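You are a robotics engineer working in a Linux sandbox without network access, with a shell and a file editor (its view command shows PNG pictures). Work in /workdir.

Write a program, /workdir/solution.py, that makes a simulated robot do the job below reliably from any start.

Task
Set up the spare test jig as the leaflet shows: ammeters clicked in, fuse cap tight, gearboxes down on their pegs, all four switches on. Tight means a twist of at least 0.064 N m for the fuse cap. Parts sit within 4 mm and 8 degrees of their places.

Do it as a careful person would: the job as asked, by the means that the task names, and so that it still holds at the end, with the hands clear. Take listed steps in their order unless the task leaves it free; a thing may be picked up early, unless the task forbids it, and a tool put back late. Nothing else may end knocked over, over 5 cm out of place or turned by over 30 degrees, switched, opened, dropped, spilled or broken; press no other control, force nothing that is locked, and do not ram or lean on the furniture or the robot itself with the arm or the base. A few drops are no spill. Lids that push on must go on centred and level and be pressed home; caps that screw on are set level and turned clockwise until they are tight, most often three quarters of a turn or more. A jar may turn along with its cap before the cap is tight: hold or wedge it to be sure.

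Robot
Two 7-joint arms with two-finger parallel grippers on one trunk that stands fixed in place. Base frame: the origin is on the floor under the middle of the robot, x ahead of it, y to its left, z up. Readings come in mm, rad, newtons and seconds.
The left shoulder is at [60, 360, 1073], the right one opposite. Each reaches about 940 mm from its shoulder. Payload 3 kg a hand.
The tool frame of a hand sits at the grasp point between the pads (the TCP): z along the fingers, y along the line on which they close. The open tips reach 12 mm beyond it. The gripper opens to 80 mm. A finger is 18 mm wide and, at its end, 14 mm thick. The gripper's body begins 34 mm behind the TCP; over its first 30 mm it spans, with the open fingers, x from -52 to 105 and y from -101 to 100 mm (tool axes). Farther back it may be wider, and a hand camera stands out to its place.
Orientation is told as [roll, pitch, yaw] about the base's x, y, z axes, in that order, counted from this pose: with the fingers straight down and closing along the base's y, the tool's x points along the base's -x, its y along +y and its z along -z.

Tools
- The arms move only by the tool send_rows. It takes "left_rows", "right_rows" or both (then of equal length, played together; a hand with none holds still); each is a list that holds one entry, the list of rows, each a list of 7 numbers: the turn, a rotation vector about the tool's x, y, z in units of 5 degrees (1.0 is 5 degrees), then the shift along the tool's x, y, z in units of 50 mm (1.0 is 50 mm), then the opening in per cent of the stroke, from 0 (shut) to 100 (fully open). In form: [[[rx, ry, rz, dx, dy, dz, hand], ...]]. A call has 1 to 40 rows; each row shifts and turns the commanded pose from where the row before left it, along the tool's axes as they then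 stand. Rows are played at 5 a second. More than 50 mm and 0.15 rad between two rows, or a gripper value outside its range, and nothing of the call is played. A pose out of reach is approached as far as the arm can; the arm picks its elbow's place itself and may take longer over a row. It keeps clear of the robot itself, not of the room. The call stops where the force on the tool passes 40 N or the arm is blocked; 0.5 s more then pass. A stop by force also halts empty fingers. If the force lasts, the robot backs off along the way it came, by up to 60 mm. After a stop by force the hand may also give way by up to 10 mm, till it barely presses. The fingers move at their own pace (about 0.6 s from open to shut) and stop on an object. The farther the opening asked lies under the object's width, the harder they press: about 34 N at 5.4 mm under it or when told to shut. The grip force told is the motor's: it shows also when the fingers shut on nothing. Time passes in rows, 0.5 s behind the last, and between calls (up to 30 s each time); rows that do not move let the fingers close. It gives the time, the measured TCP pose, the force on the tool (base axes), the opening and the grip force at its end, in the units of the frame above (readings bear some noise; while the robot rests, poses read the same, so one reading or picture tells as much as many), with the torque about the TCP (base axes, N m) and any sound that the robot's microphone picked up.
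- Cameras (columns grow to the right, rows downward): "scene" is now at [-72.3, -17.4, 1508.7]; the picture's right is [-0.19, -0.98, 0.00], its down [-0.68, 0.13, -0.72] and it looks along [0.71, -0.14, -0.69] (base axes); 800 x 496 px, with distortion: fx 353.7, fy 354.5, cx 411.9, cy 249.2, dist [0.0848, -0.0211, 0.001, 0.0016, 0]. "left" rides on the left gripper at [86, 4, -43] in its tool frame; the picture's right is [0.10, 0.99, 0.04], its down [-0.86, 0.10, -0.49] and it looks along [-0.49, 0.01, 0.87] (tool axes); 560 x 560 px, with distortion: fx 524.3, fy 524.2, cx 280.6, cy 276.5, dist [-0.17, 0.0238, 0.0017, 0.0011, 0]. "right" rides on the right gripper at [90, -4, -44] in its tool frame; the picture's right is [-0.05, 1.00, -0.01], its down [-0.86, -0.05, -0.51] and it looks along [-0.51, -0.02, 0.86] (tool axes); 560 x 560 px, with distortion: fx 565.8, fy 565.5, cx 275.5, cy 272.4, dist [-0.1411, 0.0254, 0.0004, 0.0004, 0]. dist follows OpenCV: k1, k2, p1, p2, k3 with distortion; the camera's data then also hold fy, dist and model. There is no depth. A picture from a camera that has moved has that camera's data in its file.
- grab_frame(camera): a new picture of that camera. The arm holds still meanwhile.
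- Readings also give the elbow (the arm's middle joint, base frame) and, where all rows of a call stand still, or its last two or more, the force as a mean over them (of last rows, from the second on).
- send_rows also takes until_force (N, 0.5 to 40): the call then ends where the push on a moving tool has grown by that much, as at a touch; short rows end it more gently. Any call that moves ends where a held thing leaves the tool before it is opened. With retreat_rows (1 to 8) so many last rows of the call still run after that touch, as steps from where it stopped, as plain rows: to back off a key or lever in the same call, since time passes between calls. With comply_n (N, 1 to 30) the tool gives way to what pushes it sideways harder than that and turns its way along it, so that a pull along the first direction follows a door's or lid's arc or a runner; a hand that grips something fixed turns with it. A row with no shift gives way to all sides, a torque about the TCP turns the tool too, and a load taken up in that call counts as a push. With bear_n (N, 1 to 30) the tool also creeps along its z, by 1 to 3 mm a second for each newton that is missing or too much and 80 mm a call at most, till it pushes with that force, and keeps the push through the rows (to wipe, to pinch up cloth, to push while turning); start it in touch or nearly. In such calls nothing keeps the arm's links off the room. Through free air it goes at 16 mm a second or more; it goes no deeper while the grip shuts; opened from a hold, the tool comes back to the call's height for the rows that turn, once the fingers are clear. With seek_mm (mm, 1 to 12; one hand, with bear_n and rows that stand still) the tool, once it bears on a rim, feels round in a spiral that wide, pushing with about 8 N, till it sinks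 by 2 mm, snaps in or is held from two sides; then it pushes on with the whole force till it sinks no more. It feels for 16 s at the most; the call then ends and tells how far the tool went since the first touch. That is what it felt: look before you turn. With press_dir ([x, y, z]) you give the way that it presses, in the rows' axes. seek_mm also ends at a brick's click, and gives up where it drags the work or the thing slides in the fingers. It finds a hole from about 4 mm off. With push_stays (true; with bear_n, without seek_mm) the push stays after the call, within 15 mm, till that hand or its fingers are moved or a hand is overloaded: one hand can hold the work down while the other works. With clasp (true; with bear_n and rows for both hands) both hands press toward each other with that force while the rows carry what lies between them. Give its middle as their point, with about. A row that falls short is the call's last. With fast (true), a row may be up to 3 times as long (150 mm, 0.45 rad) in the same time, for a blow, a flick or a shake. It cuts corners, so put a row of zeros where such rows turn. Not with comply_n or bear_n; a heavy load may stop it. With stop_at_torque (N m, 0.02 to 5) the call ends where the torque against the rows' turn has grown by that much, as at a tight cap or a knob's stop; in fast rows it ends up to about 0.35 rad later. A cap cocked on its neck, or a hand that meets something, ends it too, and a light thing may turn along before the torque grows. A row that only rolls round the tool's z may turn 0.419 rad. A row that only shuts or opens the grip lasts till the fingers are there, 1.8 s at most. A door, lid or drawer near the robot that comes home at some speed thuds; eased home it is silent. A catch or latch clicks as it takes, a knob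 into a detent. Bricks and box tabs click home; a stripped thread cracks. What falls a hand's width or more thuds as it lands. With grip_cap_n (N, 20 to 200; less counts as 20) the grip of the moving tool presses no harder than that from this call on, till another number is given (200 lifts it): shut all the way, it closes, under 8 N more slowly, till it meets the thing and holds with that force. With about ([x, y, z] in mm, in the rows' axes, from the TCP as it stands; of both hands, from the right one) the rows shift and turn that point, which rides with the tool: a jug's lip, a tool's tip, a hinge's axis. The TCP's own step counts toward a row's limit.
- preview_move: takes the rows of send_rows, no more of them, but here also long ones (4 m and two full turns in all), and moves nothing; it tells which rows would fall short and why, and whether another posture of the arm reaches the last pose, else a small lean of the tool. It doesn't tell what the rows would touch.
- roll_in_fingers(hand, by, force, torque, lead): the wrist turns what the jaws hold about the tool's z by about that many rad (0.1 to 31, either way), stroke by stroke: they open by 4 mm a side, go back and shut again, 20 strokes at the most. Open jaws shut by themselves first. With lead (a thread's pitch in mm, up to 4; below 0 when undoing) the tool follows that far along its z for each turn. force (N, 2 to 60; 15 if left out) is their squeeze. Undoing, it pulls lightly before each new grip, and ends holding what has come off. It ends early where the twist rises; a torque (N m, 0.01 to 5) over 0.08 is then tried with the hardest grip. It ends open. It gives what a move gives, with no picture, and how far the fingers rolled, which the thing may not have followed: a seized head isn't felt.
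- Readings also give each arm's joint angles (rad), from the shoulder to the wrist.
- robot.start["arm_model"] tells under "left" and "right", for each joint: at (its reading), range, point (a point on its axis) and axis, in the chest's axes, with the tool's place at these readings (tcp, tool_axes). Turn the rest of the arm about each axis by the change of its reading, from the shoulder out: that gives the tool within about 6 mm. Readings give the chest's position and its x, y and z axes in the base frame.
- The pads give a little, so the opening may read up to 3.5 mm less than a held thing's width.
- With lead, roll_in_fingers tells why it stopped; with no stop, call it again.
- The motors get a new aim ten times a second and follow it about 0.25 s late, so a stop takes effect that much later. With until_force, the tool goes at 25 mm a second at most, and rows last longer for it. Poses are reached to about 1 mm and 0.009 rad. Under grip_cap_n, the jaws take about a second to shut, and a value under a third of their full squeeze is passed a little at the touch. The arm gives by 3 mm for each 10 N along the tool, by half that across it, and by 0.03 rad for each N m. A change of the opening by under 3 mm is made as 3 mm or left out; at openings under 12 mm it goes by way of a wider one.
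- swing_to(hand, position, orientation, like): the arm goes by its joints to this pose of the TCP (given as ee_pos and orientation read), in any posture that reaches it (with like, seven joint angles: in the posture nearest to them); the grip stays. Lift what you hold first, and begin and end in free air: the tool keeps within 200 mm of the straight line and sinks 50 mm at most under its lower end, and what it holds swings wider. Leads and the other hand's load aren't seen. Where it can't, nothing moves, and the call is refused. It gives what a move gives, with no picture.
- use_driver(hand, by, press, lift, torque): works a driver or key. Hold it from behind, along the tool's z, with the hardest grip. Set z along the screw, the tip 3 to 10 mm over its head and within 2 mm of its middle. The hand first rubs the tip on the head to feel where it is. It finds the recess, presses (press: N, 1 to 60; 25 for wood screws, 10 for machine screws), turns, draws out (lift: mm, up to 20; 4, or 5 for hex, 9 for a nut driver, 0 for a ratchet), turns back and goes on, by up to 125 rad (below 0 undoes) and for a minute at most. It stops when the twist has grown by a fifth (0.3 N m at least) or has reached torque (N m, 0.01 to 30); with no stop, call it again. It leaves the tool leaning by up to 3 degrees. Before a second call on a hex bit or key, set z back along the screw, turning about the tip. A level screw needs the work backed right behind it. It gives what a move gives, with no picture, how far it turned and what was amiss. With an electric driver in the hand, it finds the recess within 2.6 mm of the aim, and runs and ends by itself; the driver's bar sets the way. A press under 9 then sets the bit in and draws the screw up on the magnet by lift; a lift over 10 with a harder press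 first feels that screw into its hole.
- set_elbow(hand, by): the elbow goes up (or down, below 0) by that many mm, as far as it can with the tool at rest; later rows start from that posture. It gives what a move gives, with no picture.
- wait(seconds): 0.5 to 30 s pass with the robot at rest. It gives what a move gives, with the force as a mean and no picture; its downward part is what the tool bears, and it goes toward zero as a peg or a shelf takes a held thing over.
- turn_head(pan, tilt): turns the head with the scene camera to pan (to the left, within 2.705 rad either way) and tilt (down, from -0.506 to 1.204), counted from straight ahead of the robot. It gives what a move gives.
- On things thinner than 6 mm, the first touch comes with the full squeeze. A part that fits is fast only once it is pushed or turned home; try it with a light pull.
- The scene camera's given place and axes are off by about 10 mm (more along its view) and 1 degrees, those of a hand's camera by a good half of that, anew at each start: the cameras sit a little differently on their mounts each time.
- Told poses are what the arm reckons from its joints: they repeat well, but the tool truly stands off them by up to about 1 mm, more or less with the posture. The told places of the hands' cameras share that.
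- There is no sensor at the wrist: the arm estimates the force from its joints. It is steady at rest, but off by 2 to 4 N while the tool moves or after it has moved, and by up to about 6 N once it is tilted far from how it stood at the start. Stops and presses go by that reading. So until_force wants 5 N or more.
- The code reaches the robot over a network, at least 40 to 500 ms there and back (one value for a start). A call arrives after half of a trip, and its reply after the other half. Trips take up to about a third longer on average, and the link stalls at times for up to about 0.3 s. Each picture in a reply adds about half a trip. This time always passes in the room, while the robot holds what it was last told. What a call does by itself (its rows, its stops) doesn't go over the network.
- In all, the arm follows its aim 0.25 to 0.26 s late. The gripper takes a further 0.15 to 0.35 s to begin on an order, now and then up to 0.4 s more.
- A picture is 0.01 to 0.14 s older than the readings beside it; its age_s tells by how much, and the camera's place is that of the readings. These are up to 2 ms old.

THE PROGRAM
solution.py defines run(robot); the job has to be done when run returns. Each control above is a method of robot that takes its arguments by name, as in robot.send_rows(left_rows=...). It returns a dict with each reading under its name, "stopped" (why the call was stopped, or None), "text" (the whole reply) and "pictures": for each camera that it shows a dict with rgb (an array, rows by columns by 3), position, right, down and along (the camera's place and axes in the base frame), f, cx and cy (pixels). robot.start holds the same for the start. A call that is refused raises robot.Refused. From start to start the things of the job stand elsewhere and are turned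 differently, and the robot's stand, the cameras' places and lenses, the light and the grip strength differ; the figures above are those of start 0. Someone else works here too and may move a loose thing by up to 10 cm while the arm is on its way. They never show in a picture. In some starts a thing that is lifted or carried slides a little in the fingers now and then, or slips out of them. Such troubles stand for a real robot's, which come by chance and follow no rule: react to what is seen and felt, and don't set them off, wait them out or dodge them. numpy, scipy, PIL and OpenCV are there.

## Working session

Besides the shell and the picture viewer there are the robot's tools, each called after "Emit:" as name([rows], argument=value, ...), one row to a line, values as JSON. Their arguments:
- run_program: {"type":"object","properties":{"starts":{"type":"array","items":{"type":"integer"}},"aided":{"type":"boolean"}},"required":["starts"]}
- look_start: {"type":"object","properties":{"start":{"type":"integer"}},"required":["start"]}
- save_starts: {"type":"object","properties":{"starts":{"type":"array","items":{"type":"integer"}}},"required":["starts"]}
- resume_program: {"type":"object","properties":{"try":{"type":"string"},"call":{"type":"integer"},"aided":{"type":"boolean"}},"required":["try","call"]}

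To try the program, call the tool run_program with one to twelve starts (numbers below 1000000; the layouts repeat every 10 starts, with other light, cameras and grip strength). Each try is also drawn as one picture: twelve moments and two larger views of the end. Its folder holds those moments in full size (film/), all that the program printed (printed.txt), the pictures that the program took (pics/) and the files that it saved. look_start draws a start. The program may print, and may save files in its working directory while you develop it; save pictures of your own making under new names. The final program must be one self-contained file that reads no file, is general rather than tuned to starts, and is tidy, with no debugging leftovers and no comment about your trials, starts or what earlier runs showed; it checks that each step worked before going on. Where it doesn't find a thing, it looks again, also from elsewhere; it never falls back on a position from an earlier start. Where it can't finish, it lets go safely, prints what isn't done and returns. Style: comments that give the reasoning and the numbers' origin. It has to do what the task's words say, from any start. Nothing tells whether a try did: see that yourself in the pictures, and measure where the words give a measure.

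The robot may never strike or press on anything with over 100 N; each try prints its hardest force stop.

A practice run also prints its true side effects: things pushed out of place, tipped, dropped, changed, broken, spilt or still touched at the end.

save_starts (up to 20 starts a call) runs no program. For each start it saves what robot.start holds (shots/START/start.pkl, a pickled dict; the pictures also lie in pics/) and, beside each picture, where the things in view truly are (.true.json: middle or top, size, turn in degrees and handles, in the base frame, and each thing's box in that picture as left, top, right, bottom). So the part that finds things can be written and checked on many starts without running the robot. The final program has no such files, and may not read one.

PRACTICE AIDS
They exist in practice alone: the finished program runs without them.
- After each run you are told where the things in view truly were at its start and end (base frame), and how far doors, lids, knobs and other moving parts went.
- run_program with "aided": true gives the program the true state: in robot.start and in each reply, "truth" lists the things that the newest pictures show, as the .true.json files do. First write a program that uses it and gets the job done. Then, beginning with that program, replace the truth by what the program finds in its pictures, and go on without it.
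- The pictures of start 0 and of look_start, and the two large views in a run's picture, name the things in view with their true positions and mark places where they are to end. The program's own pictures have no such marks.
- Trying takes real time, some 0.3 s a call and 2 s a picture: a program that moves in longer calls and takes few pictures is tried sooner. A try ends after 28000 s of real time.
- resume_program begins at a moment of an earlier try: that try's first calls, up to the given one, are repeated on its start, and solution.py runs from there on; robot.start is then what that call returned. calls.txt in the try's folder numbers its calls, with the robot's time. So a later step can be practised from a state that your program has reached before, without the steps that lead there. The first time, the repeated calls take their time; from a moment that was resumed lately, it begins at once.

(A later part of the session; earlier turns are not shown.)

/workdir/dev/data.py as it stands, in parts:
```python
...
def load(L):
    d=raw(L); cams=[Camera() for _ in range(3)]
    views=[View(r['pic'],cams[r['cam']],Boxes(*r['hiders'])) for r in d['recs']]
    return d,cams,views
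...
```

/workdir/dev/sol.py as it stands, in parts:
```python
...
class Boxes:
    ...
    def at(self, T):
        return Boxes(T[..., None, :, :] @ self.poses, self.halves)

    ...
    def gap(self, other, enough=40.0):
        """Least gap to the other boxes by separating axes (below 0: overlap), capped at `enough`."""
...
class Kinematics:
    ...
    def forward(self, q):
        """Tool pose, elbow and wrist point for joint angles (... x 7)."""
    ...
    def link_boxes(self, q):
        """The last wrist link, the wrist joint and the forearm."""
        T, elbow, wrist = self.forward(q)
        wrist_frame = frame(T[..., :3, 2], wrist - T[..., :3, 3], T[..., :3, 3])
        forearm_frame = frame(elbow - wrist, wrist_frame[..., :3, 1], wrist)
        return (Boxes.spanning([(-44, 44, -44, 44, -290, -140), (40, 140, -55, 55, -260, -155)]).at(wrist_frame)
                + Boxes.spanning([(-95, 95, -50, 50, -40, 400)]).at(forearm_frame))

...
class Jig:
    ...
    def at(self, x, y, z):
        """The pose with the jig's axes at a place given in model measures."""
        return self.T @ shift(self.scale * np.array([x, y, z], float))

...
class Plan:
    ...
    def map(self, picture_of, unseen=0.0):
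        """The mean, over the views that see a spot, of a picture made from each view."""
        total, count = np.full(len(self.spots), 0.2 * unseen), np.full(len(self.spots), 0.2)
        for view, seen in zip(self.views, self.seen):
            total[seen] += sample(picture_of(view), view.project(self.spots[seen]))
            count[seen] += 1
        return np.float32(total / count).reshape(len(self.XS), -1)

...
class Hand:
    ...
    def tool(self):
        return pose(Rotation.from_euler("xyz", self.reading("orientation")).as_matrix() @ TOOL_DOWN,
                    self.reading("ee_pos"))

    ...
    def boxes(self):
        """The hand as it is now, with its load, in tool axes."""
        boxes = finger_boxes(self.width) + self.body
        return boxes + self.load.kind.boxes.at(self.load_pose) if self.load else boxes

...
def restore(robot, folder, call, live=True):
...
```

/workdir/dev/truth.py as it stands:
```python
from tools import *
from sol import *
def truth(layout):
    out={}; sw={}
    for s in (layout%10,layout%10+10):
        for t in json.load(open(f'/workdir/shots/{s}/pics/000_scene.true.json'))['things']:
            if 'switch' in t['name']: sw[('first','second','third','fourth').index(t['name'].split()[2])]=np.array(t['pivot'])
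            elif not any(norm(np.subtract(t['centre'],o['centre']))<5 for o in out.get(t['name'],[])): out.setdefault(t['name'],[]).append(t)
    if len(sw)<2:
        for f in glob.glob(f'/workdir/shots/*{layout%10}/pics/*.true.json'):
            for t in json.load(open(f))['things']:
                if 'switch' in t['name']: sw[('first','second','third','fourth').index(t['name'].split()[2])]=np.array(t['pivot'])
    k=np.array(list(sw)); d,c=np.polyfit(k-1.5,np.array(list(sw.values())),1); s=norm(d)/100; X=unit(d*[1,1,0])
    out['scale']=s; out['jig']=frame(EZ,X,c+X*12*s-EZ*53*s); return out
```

```bash
cd /workdir; cat src/30_vision.py
```

```text
# ---------------------------------------------------------------------------
# Seeing: pictures, shapes made of convex solids, and fitting the one to the other.
# ---------------------------------------------------------------------------

# How surfaces look: brightness, yellowness and redness, all counted from the bench top's colour.
LOOKS = {"bench": (1, 0, 0), "black": (0.3, 0, 0), "slate": (0.75, -0.05, -0.05), "bezel": (1.05, 0, 0),
         "steel": (0.9, 0, 0), "white": (1.4, 0, 0.03), "beige": (1.05, 0.08, 0.08), "brass": (0.9, 0.6, 0.25),
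         "yellow": (0.95, 0.7, 0.15), "orange": (0.8, 0.7, 0.42), "pink": (0.85, 0.2, 0.42),
         "wood": (0.8, 0.35, 0.33)}
MATERIALS = list(LOOKS)
LOOK_TABLE = np.array(list(LOOKS.values()), np.float32)


def ramp(x, low, high):
    """-1 at `low`, +1 at `high`."""
    return np.clip(2 * (x - low) / (high - low) - 1, -1, 1)


def sample(image, uv, outside=0.0):
    """The image's values at pixel positions of any shape."""
    flat = np.asarray(uv, np.float32).reshape(-1, 2)
    padded = np.resize(flat, (len(flat) // 1024 + 1, 1024, 2))
    got = cv2.remap(image, padded, None, cv2.INTER_LINEAR, borderValue=(outside,) * 4)
    return got.reshape((-1,) + image.shape[2:])[:len(flat)].reshape(np.shape(uv)[:-1] + image.shape[2:])


def told_pose(picture):
    return frame(picture["along"], picture["right"], picture["position"])


class Camera:
    """What is learnt about one camera: how far it truly sits from its told pose, and its colour cast."""

    def __init__(self):
        self.correction = np.eye(4)
        self.bench_rgb = np.array([140.0, 140, 140])


class View:
    """One picture, freed of distortion. `hiders` are boxes that may stand in the line of sight."""

    def __init__(self, picture, camera, hiders=Boxes()):
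        self.camera, self.told, self.hiders = camera, told_pose(picture), hiders
        self.focal = np.array([picture["f"], picture.get("fy", picture["f"])])
        self.centre = np.array([picture["cx"], picture["cy"]]) + 16
        height, width = picture["rgb"].shape[:2]
        self.size = np.array([width, height]) + 32
        K = np.array([[self.focal[0], 0, picture["cx"]], [0, self.focal[1], picture["cy"]], [0, 0, 1]])
        wider = K.copy()
        wider[:2, 2] = self.centre
        source = cv2.initUndistortRectifyMap(K, np.array(picture.get("dist", np.zeros(5)), float), None, wider,
                                             tuple(self.size.tolist()), cv2.CV_32FC2)[0]
        self.rgb = cv2.remap(np.ascontiguousarray(picture["rgb"], np.uint8), source, None, cv2.INTER_CUBIC,
                             borderMode=cv2.BORDER_REPLICATE)
        self.valid = ((source > 2) & (source < [width - 3, height - 3])).all(2).astype(np.uint8)
        self.balance(camera.bench_rgb)

    def balance(self, bench_rgb):
        """Turn the colours into brightness, yellowness and redness against the bench top."""
        r, g, b = cv2.split(cv2.GaussianBlur(self.rgb / np.float32(bench_rgb), (0, 0), 0.8))
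        level = np.maximum(np.maximum(r, g), b) + 0.08
        self.look = cv2.merge([(r + 2 * g + b) / 4, ((r + g) / 2 - b) / level, (r - g) / level])

    @property
    def pose(self):
        return self.told @ self.camera.correction

    @property
    def eye(self):
        return self.pose[:3, 3]

    def project(self, points):
        T = self.pose
        q = (points - T[:3, 3]) @ T[:3, :3]
        return q[..., :2] / np.maximum(q[..., 2:], 0.5) * self.focal + self.centre

    def rays(self, uv):
        xy = (np.asarray(uv) - self.centre) / self.focal
        return unit(np.concatenate([xy, np.ones_like(xy[..., :1])], -1) @ self.pose[:3, :3].T)

    def on_level(self, uv, z):
        rays = self.rays(uv)
        return self.eye + rays * (z - self.eye[2]) / np.minimum(rays[..., 2:], -0.02)

    def sees(self, points, hiders=Boxes()):
        """Which points lie in the picture with no box in front of them."""
        seen = sample(self.valid, self.project(points)) > 0
        seen[seen] = ~(self.hiders + hiders).screen(self.eye, points[seen])
        return seen


def block(x0, x1, y0, y1, z0, z1, bevel=0.0):
    """Corners of a box with bevelled edges."""
    corners = np.stack(grid((x0, x1), (y0, y1), (z0, z1)), 1)
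    inward = -np.sign(corners - corners.mean(0)) * bevel
    return np.concatenate([corners + inward * (1 - axis) for axis in np.eye(3)])


def round_bar(axis, centre, *rings, sides=14):
    """Corners of a turned solid along an axis; rings are (place on the axis, radius)."""
    angles = np.arange(sides) * 2 * np.pi / sides
    circle = np.stack([np.cos(angles), np.sin(angles)], 1)
    return np.concatenate([np.insert(centre + radius * circle, axis, place, 1) for place, radius in rings])


def slab(x0, x1, *outline):
    """Corners of an outline in the y-z plane, drawn out along x."""
    return np.array([(x, y, z) for x in (x0, x1) for y, z in outline], float)


class Shape:
    """A thing's look, as a list of (material, corners of a convex solid)."""

    def __init__(self, solids, scale, spacing):
        planes, edges, surface, self.first_plane = [], [], [], []
        self.solids = [(material, corners * scale) for material, corners in solids]
        self.material = np.array([MATERIALS.index(material) for material, _ in solids])
        count = 0
        for number, (_, corners) in enumerate(self.solids):
            hull = ConvexHull(corners)
            _, first, face = np.unique(hull.equations.round(4) + 0.0, axis=0, return_index=True, return_inverse=True)
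            face = face.ravel() + count
            self.first_plane.append(count)
            planes.append(hull.equations[first])
            count += len(first)
            i, k = np.nonzero(face[:, None] < face[hull.neighbors])
            edges.append(np.c_[corners[hull.simplices[i, (k + 1) % 3]], corners[hull.simplices[i, (k + 2) % 3]],
                               face[i], face[hull.neighbors[i, k]], np.full(len(i), number)])
            surface.append(np.c_[corners[hull.simplices].reshape(-1, 9), face, np.full(len(face), number)])
        self.planes, self.triangles, edges = np.concatenate(planes), np.concatenate(surface), np.concatenate(edges)
        # Points along every edge, each standing for a piece of its length.
        along = edges[:, 3:6] - edges[:, :3]
        pieces = np.ceil(norm(along, axis=1) / spacing).astype(int)
        which = np.repeat(np.arange(len(edges)), pieces)
        share = (np.arange(len(which)) - (np.cumsum(pieces) - pieces)[which] + 0.5) / pieces[which]
        self.points = edges[which, :3] + share[:, None] * along[which]
        self.directions = unit(along[which])
        self.weights = norm(along[which], axis=1) / pieces[which] / spacing
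        self.faces, self.solid = edges[which, 6:8].astype(int), edges[which, 8].astype(int)

    def cast(self, eye, points):
        """For rays from the eye through the points: where each enters each solid (1 = at the point)."""
        slope = np.float32(points - eye) @ np.float32(self.planes[:, :3].T)
        reach = np.float32(-(self.planes[:, :3] @ eye + self.planes[:, 3])) / (slope + np.float32(1e-9))
        enter = np.maximum.reduceat(np.where(slope < 0, reach, 0), self.first_plane, 1)
        leave = np.minimum.reduceat(np.where(slope < 0, np.inf, reach), self.first_plane, 1)
        return np.where(enter < leave, enter, np.inf)

    def outline(self, eye):
        """The edge points at which, seen from the eye, one material ends and another begins.

        Gives their numbers, their outward directions and the step in look from outside to inside.
        """
        facing = (self.planes[:, :3] @ eye + self.planes[:, 3] > 0)[self.faces]
        index = np.nonzero(facing[:, 0] != facing[:, 1])[0]
        rays = self.points[index] - eye
        outward = unit(np.cross(rays, self.directions[index]))
        outward *= np.sign((outward * self.planes[self.faces[index], :3].sum(1)).sum(1))[:, None]
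        hits = self.cast(eye, self.points[index] + 0.4 * outward)
        hits[np.arange(len(index)), self.solid[index]] = np.inf
        nearest = hits.min(1)
        inside = self.material[self.solid[index]]
        behind = np.where(np.isfinite(nearest), self.material[hits.argmin(1)], 0)
        keep = ((nearest - 1) * norm(rays, axis=1) > -1.5) & (inside != behind)
        return index[keep], outward[keep], (LOOK_TABLE[inside] - LOOK_TABLE[behind])[keep]

    def skin(self, area):
        """Points spread over the outer surface, about one to each `area`: place, normal, material."""
        corners = self.triangles[:, :9].reshape(-1, 3, 3)
        sizes = norm(np.cross(corners[:, 1] - corners[:, 0], corners[:, 2] - corners[:, 0]), axis=1) / 2
        which = np.searchsorted(np.cumsum(sizes), np.arange(area / 2, sizes.sum(), area))
        points = (np.random.default_rng(0).dirichlet([1, 1, 1], len(which))[:, :, None] * corners[which]).sum(1)
        face, solid = self.triangles[which, 9:].astype(int).T
        normals = self.planes[face, :3]
        heights = (points + 0.05 * normals) @ self.planes[:, :3].T + self.planes[:, 3]
        free = np.maximum.reduceat(heights, self.first_plane, 1).min(1) > 0
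        return points[free], normals[free], self.material[solid[free]]


class Edges:
    """A shape's outline at pose T, matched to the edges that a view shows within `reach` mm of it."""

    def __init__(self, shape, T, view, reach, hiders=Boxes()):
        self.view = view
        eye = apply(inverse(T), view.eye)
        index, outward, step = shape.outline(eye)
        seen = view.sees(apply(T, shape.points[index]), hiders)
        self.index, outward, step = index[seen], outward[seen], step[seen]
        self.points = shape.points[self.index]
        uv = view.project(apply(T, self.points))
        self.normals = unit(view.project(apply(T, self.points + 0.5 * outward)) - uv)
        self.mm_per_px = norm(self.points - eye, axis=1) / view.focal[0]
        limits = np.maximum(reach / self.mm_per_px, 2.5)
        widest = int(min(limits.max(initial=3), 45)) + 2
        offsets = np.arange(-widest, widest + 1)
        line = uv[:, None] + offsets[:, None] * self.normals[:, None]
        sideways = 1.5 * self.normals[:, None, ::-1] * [1, -1]
        profile = sum(sample(view.look, line + k * sideways, np.nan) for k in (-1, 0, 1)) / 3
        fall = np.nan_to_num(profile[:, :-2] - profile[:, 2:]) / 2
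        # Where the two sides differ clearly, only a step the right way round counts.
        clear = norm(step, axis=1) > 0.2
        strength = np.where(clear[:, None], (fall * unit(step)[:, None]).sum(2), norm(fall, axis=2))
        middle, offsets = strength[:, 1:-1], offsets[2:-2]
        peak = (middle >= strength[:, :-2]) & (middle > strength[:, 2:]) & (abs(offsets) <= limits[:, None])
        merit = np.where(peak, np.sqrt(np.clip(middle, 0, 0.15)) * np.exp(-0.6 * (offsets / limits[:, None]) ** 2), 0)
        best, rows = merit.argmax(1), np.arange(len(uv))
        before, top, after = (strength[rows, best + k] for k in range(3))
        self.offsets = offsets[best] + np.clip(0.5 * (after - before) / (2 * top - before - after + 1e-9), -0.5, 0.5)
        self.found = uv + self.offsets[:, None] * self.normals
        self.sure = np.where(merit[rows, best] > 0, np.clip((top - 0.012) / 0.025, 0, 1), 0)
        self.worth = shape.weights[self.index] * np.where(clear, 1, 0.4)

    def misses(self, uv):
        """How far (mm) projected outline points lie from their edges."""
        return ((uv - self.found) * self.normals).sum(1) * self.mm_per_px


def agreement(matches, tolerance):
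    """The share of the expected outline that lies on a real edge, and that outline's size."""
    worth = sum(m.worth.sum() for m in matches)
    hit = sum((m.worth * m.sure * (abs(m.offsets) < np.maximum(tolerance / m.mm_per_px, 1.2))).sum() for m in matches)
    return hit / max(worth, 1e-6), worth


def trust(T, mm, degrees):
    """A prior for fit_pose: the pose is believed to about so many mm and degrees."""
    return T, np.diag(np.repeat([mm, np.radians(degrees)], 3) ** -2.0)


def fit_pose(shape, T, views, reaches, hiders=Boxes(), prior=None):
    """Pull a pose onto the edges in the views, in rounds of shrinking reach (mm).

    prior is (pose, 6 x 6 weights on the step away from it). Gives the pose and the last matches.
    """
    matches = []
    for reach in reaches:
        matches = [Edges(shape, T, view, reach, hiders) for view in views]
        for _ in range(3):
            normal, pull = np.diag([0.05] * 3 + [30.0] * 3), np.zeros(6)
            for m in matches:
                to_camera = inverse(m.view.pose) @ T
                q = apply(to_camera, m.points)
                misses = m.misses(m.view.project(apply(T, m.points)))
                n = m.normals * m.view.focal / q[:, 2:] * m.mm_per_px[:, None]
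                slope = np.c_[n, -(n * q[:, :2]).sum(1) / q[:, 2]] @ to_camera[:3, :3]
                J = np.c_[slope, np.cross(m.points, slope)]
                weight = m.worth * m.sure / (1 + (misses / (0.3 * reach)) ** 2)
                normal += J.T @ (J * weight[:, None])
                pull -= J.T @ (weight * misses)
            if prior:
                away = inverse(prior[0]) @ T
                normal += prior[1]
                pull -= prior[1] @ np.r_[away[:3, 3], rotation_vector(away)]
            T = nudged(T, np.linalg.solve(normal, pull))
    return T, matches
```

```bash
cd /workdir; grep -n -B3 -A6 REFUSED runs/019_start0/log.txt | cut -c1-220 | head -90; grep -c REFUSED runs/019_start0/log.txt; sed -n 70,82p runs/019_start0/calls.txt | cut -c1-300
```

```text
18-76 126s options [inf inf inf inf] 6.2
19-76 126s   meeting [ 1.62 97.06 216.58] 7.7
20-76 126s HANDOVER to right [[-1. -0. -0. ] [ 0. 0.17 -0.98] [ 0. -0.49 45.46]] 63.2
21:77 132s REFUSED swing_to it found no way there; nothing moved
22-78 138s     > send_rows [] stopped in row 29 (left hand): the force on the tool passed its limit at 60 N (the readings are from after the stops so far: 1, the hardest at 60 N
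23-78 138s SETBACK stopped on the way: stopped in row 29 (left hand): the force on the tool passed its limit at 60 N (the readings are from after the stop) (hand on the other arm); the commanded pose is now the measured 
24-78 138s CHECKPOINT 
25-78 138s options [inf inf inf inf] 6.2
26-78 138s   meeting [-166.08 105.57 242.79] 7.5
27-78 138s HANDOVER to right [[ 1. 0. 0. ] [ 0. 0.34 -0.94] [ 0. -0.49 45.46]] 63.2
--
370-332 561s   meeting [-162.26 83.45 322.63] 10.3
371-332 561s HANDOVER to right [[ 1. 0. 0. ] [ 0. 0.5 -0.87] [ 0. -0.49 45.46]] 63.2
372-333 568s     > swing_to ['hand' 'position' 'orientation' 'like']  stops so far: 1, the hardest at 60 N
373:333 568s REFUSED swing_to it found no way there; nothing moved
374-334 575s     > send_rows []  stops so far: 1, the hardest at 60 N
375-335 576s     > send_rows []  stops so far: 1, the hardest at 60 N
376-336 579s     > swing_to ['hand' 'position' 'orientation' 'like']  stops so far: 1, the hardest at 60 N
377-337 582s     > swing_to ['hand' 'position' 'orientation' 'like']  stops so far: 1, the hardest at 60 N
378-339 582s   load 2 0.794 1.339
379-340 584s     > send_rows []  stops so far: 1, the hardest at 60 N
--
558-483 826s   meeting [-152.92 82.76 306.27] 11.0
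559-483 826s HANDOVER to left [[ 1. 0. 0. ] [ 0. 0.34 -0.94] [ 0. 26.68 60.28]] 27.7
560-484 829s     > swing_to ['hand' 'position' 'orientation' 'like']  stops so far: 1, the hardest at 60 N
561:484 829s REFUSED swing_to it found no way there; nothing moved
562-485 837s     > send_rows []  stops so far: 1, the hardest at 60 N
563-486 839s     > swing_to ['hand' 'position' 'orientation' 'like']  stops so far: 1, the hardest at 60 N
564-487 840s     > send_rows []  stops so far: 1, the hardest at 60 N
565-487 840s SETBACK no clear way to a pose
566-487 840s CHECKPOINT 
567-487 840s options [inf inf inf] 12.7
--
589-503 860s SEAT gearbox 1 left [ 0.34 -0.09 -0.94]
590-504 864s     > swing_to ['hand' 'position' 'orientation' 'like']  stops so far: 1, the hardest at 60 N
591-505 868s     > swing_to ['hand' 'position' 'orientation' 'like']  stops so far: 1, the hardest at 60 N
592:505 868s REFUSED swing_to it found no way there; nothing moved
593-506 869s     > send_rows []  stops so far: 1, the hardest at 60 N
594-506 869s SETBACK the arm fell short of a pose
595-506 869s CHECKPOINT 
596-506 869s options [12.66 inf inf] 17.2
597-506 869s SEAT gearbox 1 left [ 0.34 -0.09 -0.94]
598:506 869s REFUSED swing_to it found no way there; nothing moved
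599-507 871s     > send_rows [] stopped in row 1 (left hand): the force on the tool passed its limit at 44 N (the readings are from after the stops so far: 2, the hardest at 60 N
600-507 871s SETBACK stopped on the way: stopped in row 1 (left hand): the force on the tool passed its limit at 44 N (the readings are from after the stop) (hand on the other arm); the commanded pose is now the measured
601-507 871s CHECKPOINT 
602-507 871s options [16.66 inf inf] 17.2
603-507 871s SEAT gearbox 1 left [ 0.34 -0.09 -0.94]
604-508 873s     > swing_to ['hand' 'position' 'orientation' 'like']  stops so far: 2, the hardest at 60 N
--
681-543 948s options [inf inf inf] 12.0
682-543 948s PUT DOWN [438.93 295.41 16.76] [-0.02 0.64 0.77] 80.3 27.1
683-544 951s     > swing_to ['hand' 'position' 'orientation' 'like']  stops so far: 2, the hardest at 60 N
684:544 951s REFUSED swing_to it found no way there; nothing moved
685-545 960s     > send_rows []  stops so far: 2, the hardest at 60 N
686-546 969s     > send_rows []  stops so far: 2, the hardest at 60 N
687-547 969s   load 1 0.881 0.494
688-547 969s SETBACK the gearbox has slid in the fingers
689-547 969s CHECKPOINT 
690-547 969s options [inf inf inf] 12.0
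6
70 120.1 s send_rows
71 121.0 s send_rows
72 122.9 s send_rows
73 124.0 s send_rows
74 125.8 s send_rows
75 126.1 s grab_frame
76 126.5 s grab_frame
77 131.8 s swing_to
78 138.5 s send_rows
79 141.0 s swing_to
80 142.2 s swing_to
81 143.1 s send_rows
82 145.5 s swing_to
```

```bash
cd /workdir/dev; cat tools.py | head -50; cat > t_ref.py <<'E'
from data import *
class R: pass
import sys
for c in map(int,sys.argv[2:]):
    r=R(); r.start={}
    cell=restore(r,sys.argv[1],c,live=False)
    L,Rr=cell.hands
    print('cp',c)
    for h in cell.hands:
        T,el,wr=h.arm.forward(h.joints)
        print(' ',h.name,h.joints,'tcp',h.tool[:3,3],'z',h.tool[:3,2],'elbow',el,'wrist',wr,'load',h.load and h.load.kind.name)
    print('  hand-hand',L.boxes().at(L.tool).gap(Rr.boxes().at(Rr.tool),300),'Lhand-Rlinks',L.boxes().at(L.tool).gap(Rr.arm.link_boxes(Rr.joints),300),'Rhand-Llinks',Rr.boxes().at(Rr.tool).gap(L.arm.link_boxes(L.joints),300),'links',L.arm.link_boxes(L.joints).gap(Rr.arm.link_boxes(Rr.joints),300))
E
python t_ref.py 019_start0 76 78 503 506 507; grep -n -A3 "^78 138s SETBACK" ../runs/019_start0/log.txt | head -3;  grep -n "^507 .*SETBACK" ../runs/019_start0/log.txt; ls ../runs/019_start0 | tr '\n' ' ' | cut -c1-3000
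```

```text
import json,glob,pickle,numpy as np,cv2
from scipy.spatial.transform import Rotation as Rot
np.set_printoptions(precision=2,suppress=True,linewidth=160)
def loadpic(f):
    f=f[:-4] if f.endswith('.png') else f
    c=json.load(open(f+'.json')); c={k:(np.array(v,float) if isinstance(v,list) else v) for k,v in c.items()}
    c['rgb']=cv2.imread(f+'.png')[:,:,::-1].copy(); c['file']=f; return c
def proj(c,P):
    P=np.asarray(P,float); Q=(P-c['position'])@np.array([c['right'],c['down'],c['along']]).T
    x,y=Q[...,0]/Q[...,2],Q[...,1]/Q[...,2]; k1,k2,p1,p2,k3=c['dist']; r=x*x+y*y; d=1+k1*r+k2*r*r
    return np.stack([c['f']*(x*d+2*p1*x*y+p2*(r+2*x*x))+c['cx'],c['fy']*(y*d+p1*(r+2*y*y)+2*p2*x*y)+c['cy']],-1)
def rect(c,O,U,V,ur,vr,k=3,grid=10,pr=None,gamma=0.7):
    u,v=np.meshgrid(np.arange(ur[0],ur[1],1/k),np.arange(vr[1],vr[0],-1/k))
    P=np.asarray(O,float)+u[...,None]*np.asarray(U,float)+v[...,None]*np.asarray(V,float)
    m=(pr(P) if pr else proj(c,P)).astype(np.float32)
    im=cv2.remap(c['rgb'] if isinstance(c,dict) else c,m[...,0],m[...,1],cv2.INTER_CUBIC)
    im=(255*(im/255.)**gamma).astype(np.uint8)
    return addgrid(im,ur,vr,k,grid) if grid else im
def addgrid(im,ur,vr,k,grid):
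    o=im.copy()
    for a in range(int(np.ceil(ur[0]/grid))*grid,int(ur[1]),grid):
        x=int(round((a-ur[0])*k)); cv2.line(o,(x,0),(x,im.shape[0]),(0,255,255),1)
    for a in range(int(np.ceil(vr[0]/grid))*grid,int(vr[1]),grid):
        y=int(round((vr[1]-a)*k)); cv2.line(o,(0,y),(im.shape[1],y),(0,255,255),1)
    im=cv2.addWeighted(im,0.75,o,0.25,0)
    for a in range(int(np.ceil(ur[0]/grid))*grid,int(ur[1]),grid):
        cv2.putText(im,str(a),(int((a-ur[0])*k)-8,10),0,0.33,(255,0,0),1)
    for a in range(int(np.ceil(vr[0]/grid))*grid,int(vr[1]),grid):
        cv2.putText(im,str(a),(0,int((vr[1]-a)*k)+3),0,0.33,(255,0,0),1)
    return im
def tile(ims,cols,out='/workdir/pics/m.png'):
    h=max(i.shape[0] for i in ims); w=max(i.shape[1] for i in ims); rows=(len(ims)+cols-1)//cols
    o=np.zeros((rows*h,cols*w,3),np.uint8)
    for i,a in enumerate(ims):
        if a.ndim==2: a=np.dstack([a]*3)
        o[(i//cols)*h:(i//cols)*h+a.shape[0],(i%cols)*w:(i%cols)*w+a.shape[1]]=a
    cv2.imwrite(out,o[:,:,::-1])
cp 76
  left [-0.18  0.79  0.59  1.54  1.24  1.09 -0.98] tcp [ 716.8    4.2 1009.8] z [-0.07 -0.99 -0.14] elbow [ 335.97  363.07 1247.37] wrist [ 658.95  206.13 1088.28] load ammeter
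  right [-0.1   0.72  0.34  1.71  1.84  1.31 -1.29] tcp [ 734.3  -60.  1009.9] z [0.22 0.96 0.19] elbow [ 327.36 -360.31 1260.32] wrist [ 635.98 -259.97 1039.08] load None
  hand-hand 30.35389439691377 Lhand-Rlinks 181.7870641910395 Rhand-Llinks 188.26238799423015 links 300.0
cp 78
  left [ 0.18  0.73  0.42  1.47 -0.07  0.47 -1.04] tcp [757.7 -53.4 993.3] z [ 0.34 -0.42 -0.84] elbow [ 315.75  278.19 1258.72] wrist [ 617.84   66.8  1123.38] load ammeter
  right [-0.14  0.74  0.34  1.72  1.83  1.38 -1.33] tcp [ 733.9  -84.1 1001.9] z [0.21 0.95 0.24] elbow [ 331.6  -371.66 1253.76] wrist [ 637.56 -284.78 1023.31] load None
  hand-hand -2.644606976561052 Lhand-Rlinks 114.1969927125759 Rhand-Llinks 88.41360854634787 links 184.19791963467233
cp 503
  left [ 0.38  0.66  0.27  1.51  2.15  0.38 -0.35] tcp [ 726.2  -98.3 1008.9] z [ 0.53 -0.8  -0.28] elbow [ 290.34  244.53 1273.52] wrist [ 581.16   20.55 1133.79] load gearbox
  right [-0.35  0.83  0.42  1.45  1.19  1.48 -0.02] tcp [ 746.2 -188.9 1005.4] z [-0.09  0.99 -0.06] elbow [ 337.52 -427.07 1231.35] wrist [ 693.86 -398.52 1068.67] load None
  hand-hand 18.77860468025785 Lhand-Rlinks 162.6576110207427 Rhand-Llinks 189.71119340035733 links 281.84258974361023
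cp 506
  left [ 0.62  0.97  0.01  1.   -0.15  0.8   0.46] tcp [ 753.7 -132.9  948.3] z [ 0.35 -0.14 -0.92] elbow [ 308.88  179.04 1182.26] wrist [ 619.61  -49.26 1107.49] load gearbox
  right [-0.35  0.84  0.41  1.44  1.18  1.47 -0.03] tcp [ 749.8 -193.1  995.4] z [-0.08  0.99 -0.07] elbow [ 340.18 -428.32 1226.05] wrist [ 695.37 -402.13 1060.46] load None
  hand-hand -1.0840399282033957 Lhand-Rlinks 103.91766066559096 Rhand-Llinks 75.23033335104017 links 155.85984651147564
cp 507
  left [ 0.63  0.99  0.01  0.98 -0.15  0.81  0.47] tcp [ 753.7 -133.8  944. ] z [ 0.35 -0.13 -0.93] elbow [ 309.36  177.5  1178.55] wrist [ 620.41  -50.98 1105.7 ] load gearbox
  right [-0.35  0.84  0.41  1.44  1.18  1.46 -0.04] tcp [ 750.9 -195.4  990.5] z [-0.08  0.99 -0.08] elbow [ 340.42 -427.59 1225.92] wrist [ 695.05 -401.51 1059.12] load None
  hand-hand -0.356463699304598 Lhand-Rlinks 102.06182146816504 Rhand-Llinks 77.11456195578737 links 153.50146025056424
23:78 138s SETBACK stopped on the way: stopped in row 29 (left hand): the force on the tool passed its limit at 60 N (the readings are from after the stop) (hand on the other arm); the commanded pose is now the measured one
24-78 138s CHECKPOINT 
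25-78 138s options [inf inf inf inf] 6.2
600:507 871s SETBACK stopped on the way: stopped in row 1 (left hand): the force on the tool passed its limit at 44 N (the readings are from after the stop) (hand on the other arm); the commanded pose is now the measured one
calls.txt cp1035.pkl cp1040.pkl cp1044.pkl cp1048.pkl cp1089.pkl cp1094.pkl cp1098.pkl cp1102.pkl cp114.pkl cp1143.pkl cp1148.pkl cp1152.pkl cp1156.pkl cp1197.pkl cp1202.pkl cp1206.pkl cp1221.pkl cp1234.pkl cp1244.pkl cp1259.pkl cp1271.pkl cp1272.pkl cp128.pkl cp1313.pkl cp1328.pkl cp1340.pkl cp135.pkl cp141.pkl cp147.pkl cp152.pkl cp158.pkl cp169.pkl cp174.pkl cp180.pkl cp193.pkl cp206.pkl cp221.pkl cp239.pkl cp254.pkl cp268.pkl cp284.pkl cp304.pkl cp319.pkl cp332.pkl cp347.pkl cp368.pkl cp383.pkl cp389.pkl cp402.pkl cp420.pkl cp436.pkl cp45.pkl cp454.pkl cp470.pkl cp483.pkl cp487.pkl cp503.pkl cp506.pkl cp507.pkl cp508.pkl cp521.pkl cp524.pkl cp527.pkl cp530.pkl cp533.pkl cp535.pkl cp538.pkl cp540.pkl cp543.pkl cp547.pkl cp550.pkl cp556.pkl cp573.pkl cp59.pkl cp591.pkl cp605.pkl cp621.pkl cp636.pkl cp655.pkl cp661.pkl cp665.pkl cp669.pkl cp710.pkl cp715.pkl cp719.pkl cp723.pkl cp76.pkl cp764.pkl cp769.pkl cp773.pkl cp777.pkl cp78.pkl cp818.pkl cp823.pkl cp827.pkl cp831.pkl cp873.pkl cp878.pkl cp882.pkl cp886.pkl cp927.pkl cp932.pkl cp936.pkl cp940.pkl cp95.pkl cp981.pkl cp986.pkl cp990.pkl cp994.pkl film film.png log.txt pics printed.txt solution.py start.pkl v0049_review.jpg v0052_last.jpg v0059_load.jpg v0066_load.jpg v0076_load.jpg v0085_load.jpg v0095_load.jpg v0100_load.jpg v0103_load.jpg v0109_load.jpg v0119_review.jpg v0122_last.jpg v0128_load.jpg v0135_load.jpg v0141_load.jpg v0147_load.jpg v0152_load.jpg v0158_load.jpg v0163_load.jpg v0174_load.jpg v0177_load.jpg v0185_review.jpg v0188_last.jpg v0193_load.jpg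 v0199_load.jpg v0206_load.jpg v0211_load.jpg v0221_load.jpg v0225_load.jpg v0228_load.jpg v0234_load.jpg v0245_review.jpg v0248_last.jpg v0254_load.jpg v0261_load.jpg v0268_load.jpg v0276_load.jpg v0284_load.jpg v0290_load.jpg v0293_load.jpg v0299_load.jpg v0310_review.jpg v0313_last.jpg v0319_load.jpg v0325_load.jpg v0332_load.jpg v0339_load.jpg v0347_load.jpg v0354_load.jpg v0357_load.jpg v0363_load.jpg v0374_review.jpg v0377_last.jpg v0383_load.jpg v0386_load.jpg v0393_review.jpg v0396_last.jpg v0402_load.jpg v0407_load.jpg v0410_load.jpg v0416_load.jpg v0425_review.jpg v0428_last.jpg v0436_load.jpg v0441_load.jpg v0444_load.jpg v0450_load.jpg v0460_review.jpg v0464_last.jpg v0470_load.jpg v0475_load.jpg v0483_load.jpg v0493_load.jpg v0503_load.jpg v0514_load.jpg v0521_load.jpg v0524_load.jpg v0527_load.jpg v0530_load.jpg v0533_load.jpg v0535_load.jpg v0538_load.jpg v0540_load.jpg v0543_load.jpg v0547_load.jpg v0550_load.jpg v0553_load.jpg v0562_review.jpg v0565_last.jpg v0573_load.jpg v0578_load.jpg v0581_load.jpg v0587_load.jpg v0596_review.jpg v0599_last.jpg v0605_load.jpg v0612_load.jpg v0621_load.jpg v0627_load.jpg v0636_load.jpg v0642_load.jpg v0645_load.jpg v0651_load.jpg v0661_review.jpg v0665_review.jpg v0669_review.jpg v0710_review.jpg v0715_review.jpg v0719_review.jpg v0723_review.jpg v0764_review.jpg v0769_review.jpg v0773_review.jpg v0777_review.jpg v0818_review.jpg v0823_review.jpg v0827_review.jpg v0831_review.jp
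```

```bash
cd /workdir; awk '$1>=114 && $1<=193' runs/019_start0/log.txt | grep -v "stops so far: 1, the hardest at 60 N$" | cut -c1-190 | head -70; cat dev/vm.py; cd runs/019_start0; python ../../dev/vm.py 2 900 v0128_load.jpg v0135_load.jpg v0141_load.jpg v0147_load.jpg
```

```text
114 186s   SEATED 0.710 [-0.71 0.26 0.68] 0.995
114 186s CHECKPOINT 
119 200s   review ammeter [399. -36. 13.] 0.970 1.609
119 200s PICK ammeter [399. -36. 13.] right 10.0 2.5 [[-1. 0. 0. ] [ 0. -1. 0. ] [ 0. 4.94 45.46]] 63.2 73.2
122 205s   last look 0.887 115.2 0.430
124 209s   reach None [ 0.26 0.82 -0.11] 0.258 [-0.2 -0.8 -0.4]
126 212s   shut 63.8 63.2 33.6 [ 0.1 -1.8 -1.5]
128 214s   load 1 0.430 1.177
128 214s     searched 0.646 35.7
128 214s CHECKPOINT 
128 214s options [inf inf inf] 10.6
128 214s   meeting [-139.94 80.31 309.61] 10.6
128 214s HANDOVER to left [[-1. 0. -0. ] [ 0. 0.64 0.77] [ 0. -0.49 10.87]] 63.2
135 226s   load 2 0.377 1.968
135 226s     searched 0.377 1.968
135 226s SETBACK it isn't clear how the ammeter sits in the fingers
135 226s CHECKPOINT 
135 226s options [inf inf inf] 10.6
135 226s   meeting [-161.11 85.89 238.06] 8.0
135 226s HANDOVER to left [[-1. 0. 0. ] [ 0. -0.5 0.87] [ 0. -0.49 10.87]] 63.2
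141 235s   load 2 0.204 1.766
141 235s     searched 0.204 1.766
141 235s SETBACK it isn't clear how the ammeter sits in the fingers
141 235s CHECKPOINT 
141 235s options [inf inf inf] 10.6
141 235s   meeting [-239.45 79.91 246.5 ] 10.0
141 235s HANDOVER to left [[ 1. 0. 0. ] [ 0. 0.34 0.94] [ 0. -0.49 10.87]] 63.2
147 247s   load 2 0.362 2.6
147 247s     searched 0.390 7.4
147 247s SETBACK it isn't clear how the ammeter sits in the fingers
147 247s CHECKPOINT 
147 247s options [inf inf inf] 10.6
147 247s   meeting [ 40.48 74.58 307.77] 8.4
147 247s HANDOVER to left [[ 1. 0. 0. ] [ 0. -0.34 0.94] [ 0. -0.49 10.87]] 63.2
152 254s   load 2 0.270 1.335
152 254s     searched 0.311 12.4
152 254s SETBACK it isn't clear how the ammeter sits in the fingers
152 254s CHECKPOINT 
152 254s options [inf inf inf] 10.6
152 254s   meeting [-100.22 82.13 312.76] 10.5
152 254s HANDOVER to left [[ 1. 0. 0. ] [ 0. 0.64 0.77] [ 0. -0.49 10.87]] 63.2
158 267s   load 2 0.335 4.1
158 267s     searched 0.402 13.3
158 267s SETBACK it isn't clear how the ammeter sits in the fingers
158 267s CHECKPOINT 
158 267s options [inf inf inf] 10.6
158 267s   meeting [-99.8 82.7 261.18] 10.1
158 267s HANDOVER to left [[-1. 0. -0. ] [ 0. 0.64 0.77] [ 0. -0.49 10.87]] 63.2
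163 276s   load 2 0.364 2.1
163 276s     searched 0.505 15.8
165 281s   reach None [ 0.82 -0.38 -0.18] 0.300 [ 2.8 4.7 -3. ]
167 284s   shut 0.000 63.2 26.7 [ 2. 4.1 -2.2]
169 288s SETBACK the fingers didn't get the ammeter properly
169 288s CHECKPOINT 
169 288s options [inf inf inf] 10.6
169 288s   meeting [ 7.85 115.09 289.64] 10.6
169 288s HANDOVER to left [[ 1. 0. 0. ] [ 0. 0.5 0.87] [ 0. -0.49 10.87]] 63.2
174 296s   load 2 0.300 1.521
174 296s     searched 0.301 7.2
174 296s SETBACK it isn't clear how the ammeter sits in the fingers
174 296s CHECKPOINT 
174 296s options [inf inf inf] 10.6
174 296s PUT DOWN [526.6 70.87 24.33] [ 0.11 0.99 -0.12] 52.6 21.8
177 304s   load 1 0.406 0.810
177 304s     searched 0.406 0.810
180 312s CHECKPOINT 
185 325s   review ammeter [242. 131. 16.] 0.853 0.801
185 325s   review fuse cap [305. 128. 15.] 0.698 0.286
185 325s     searched 0.698 0.286
185 325s PICK ammeter [241. 131. 16.] right 11.0 3.6 [[ 0. 0. 1. ] [-0. -1. 0. ] [22.73 4.94 28.76]] 57.5 67.5
import sys,cv2,numpy as np
# vm.py cols size files: splits each file into square tiles and makes a montage
cols,size=int(sys.argv[1]),int(sys.argv[2]); T=[]
for f in sys.argv[3:]:
    im=cv2.imread(f); h=im.shape[0]
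    for i in range(max(1,im.shape[1]//h)): T.append(cv2.resize(im[:,i*h:(i+1)*h],(size,size),interpolation=cv2.INTER_AREA))
while len(T)%cols: T.append(T[0]*0)
cv2.imwrite('/workdir/pics/m.png',np.vstack([np.hstack(T[i:i+cols]) for i in range(0,len(T),cols)]))
```

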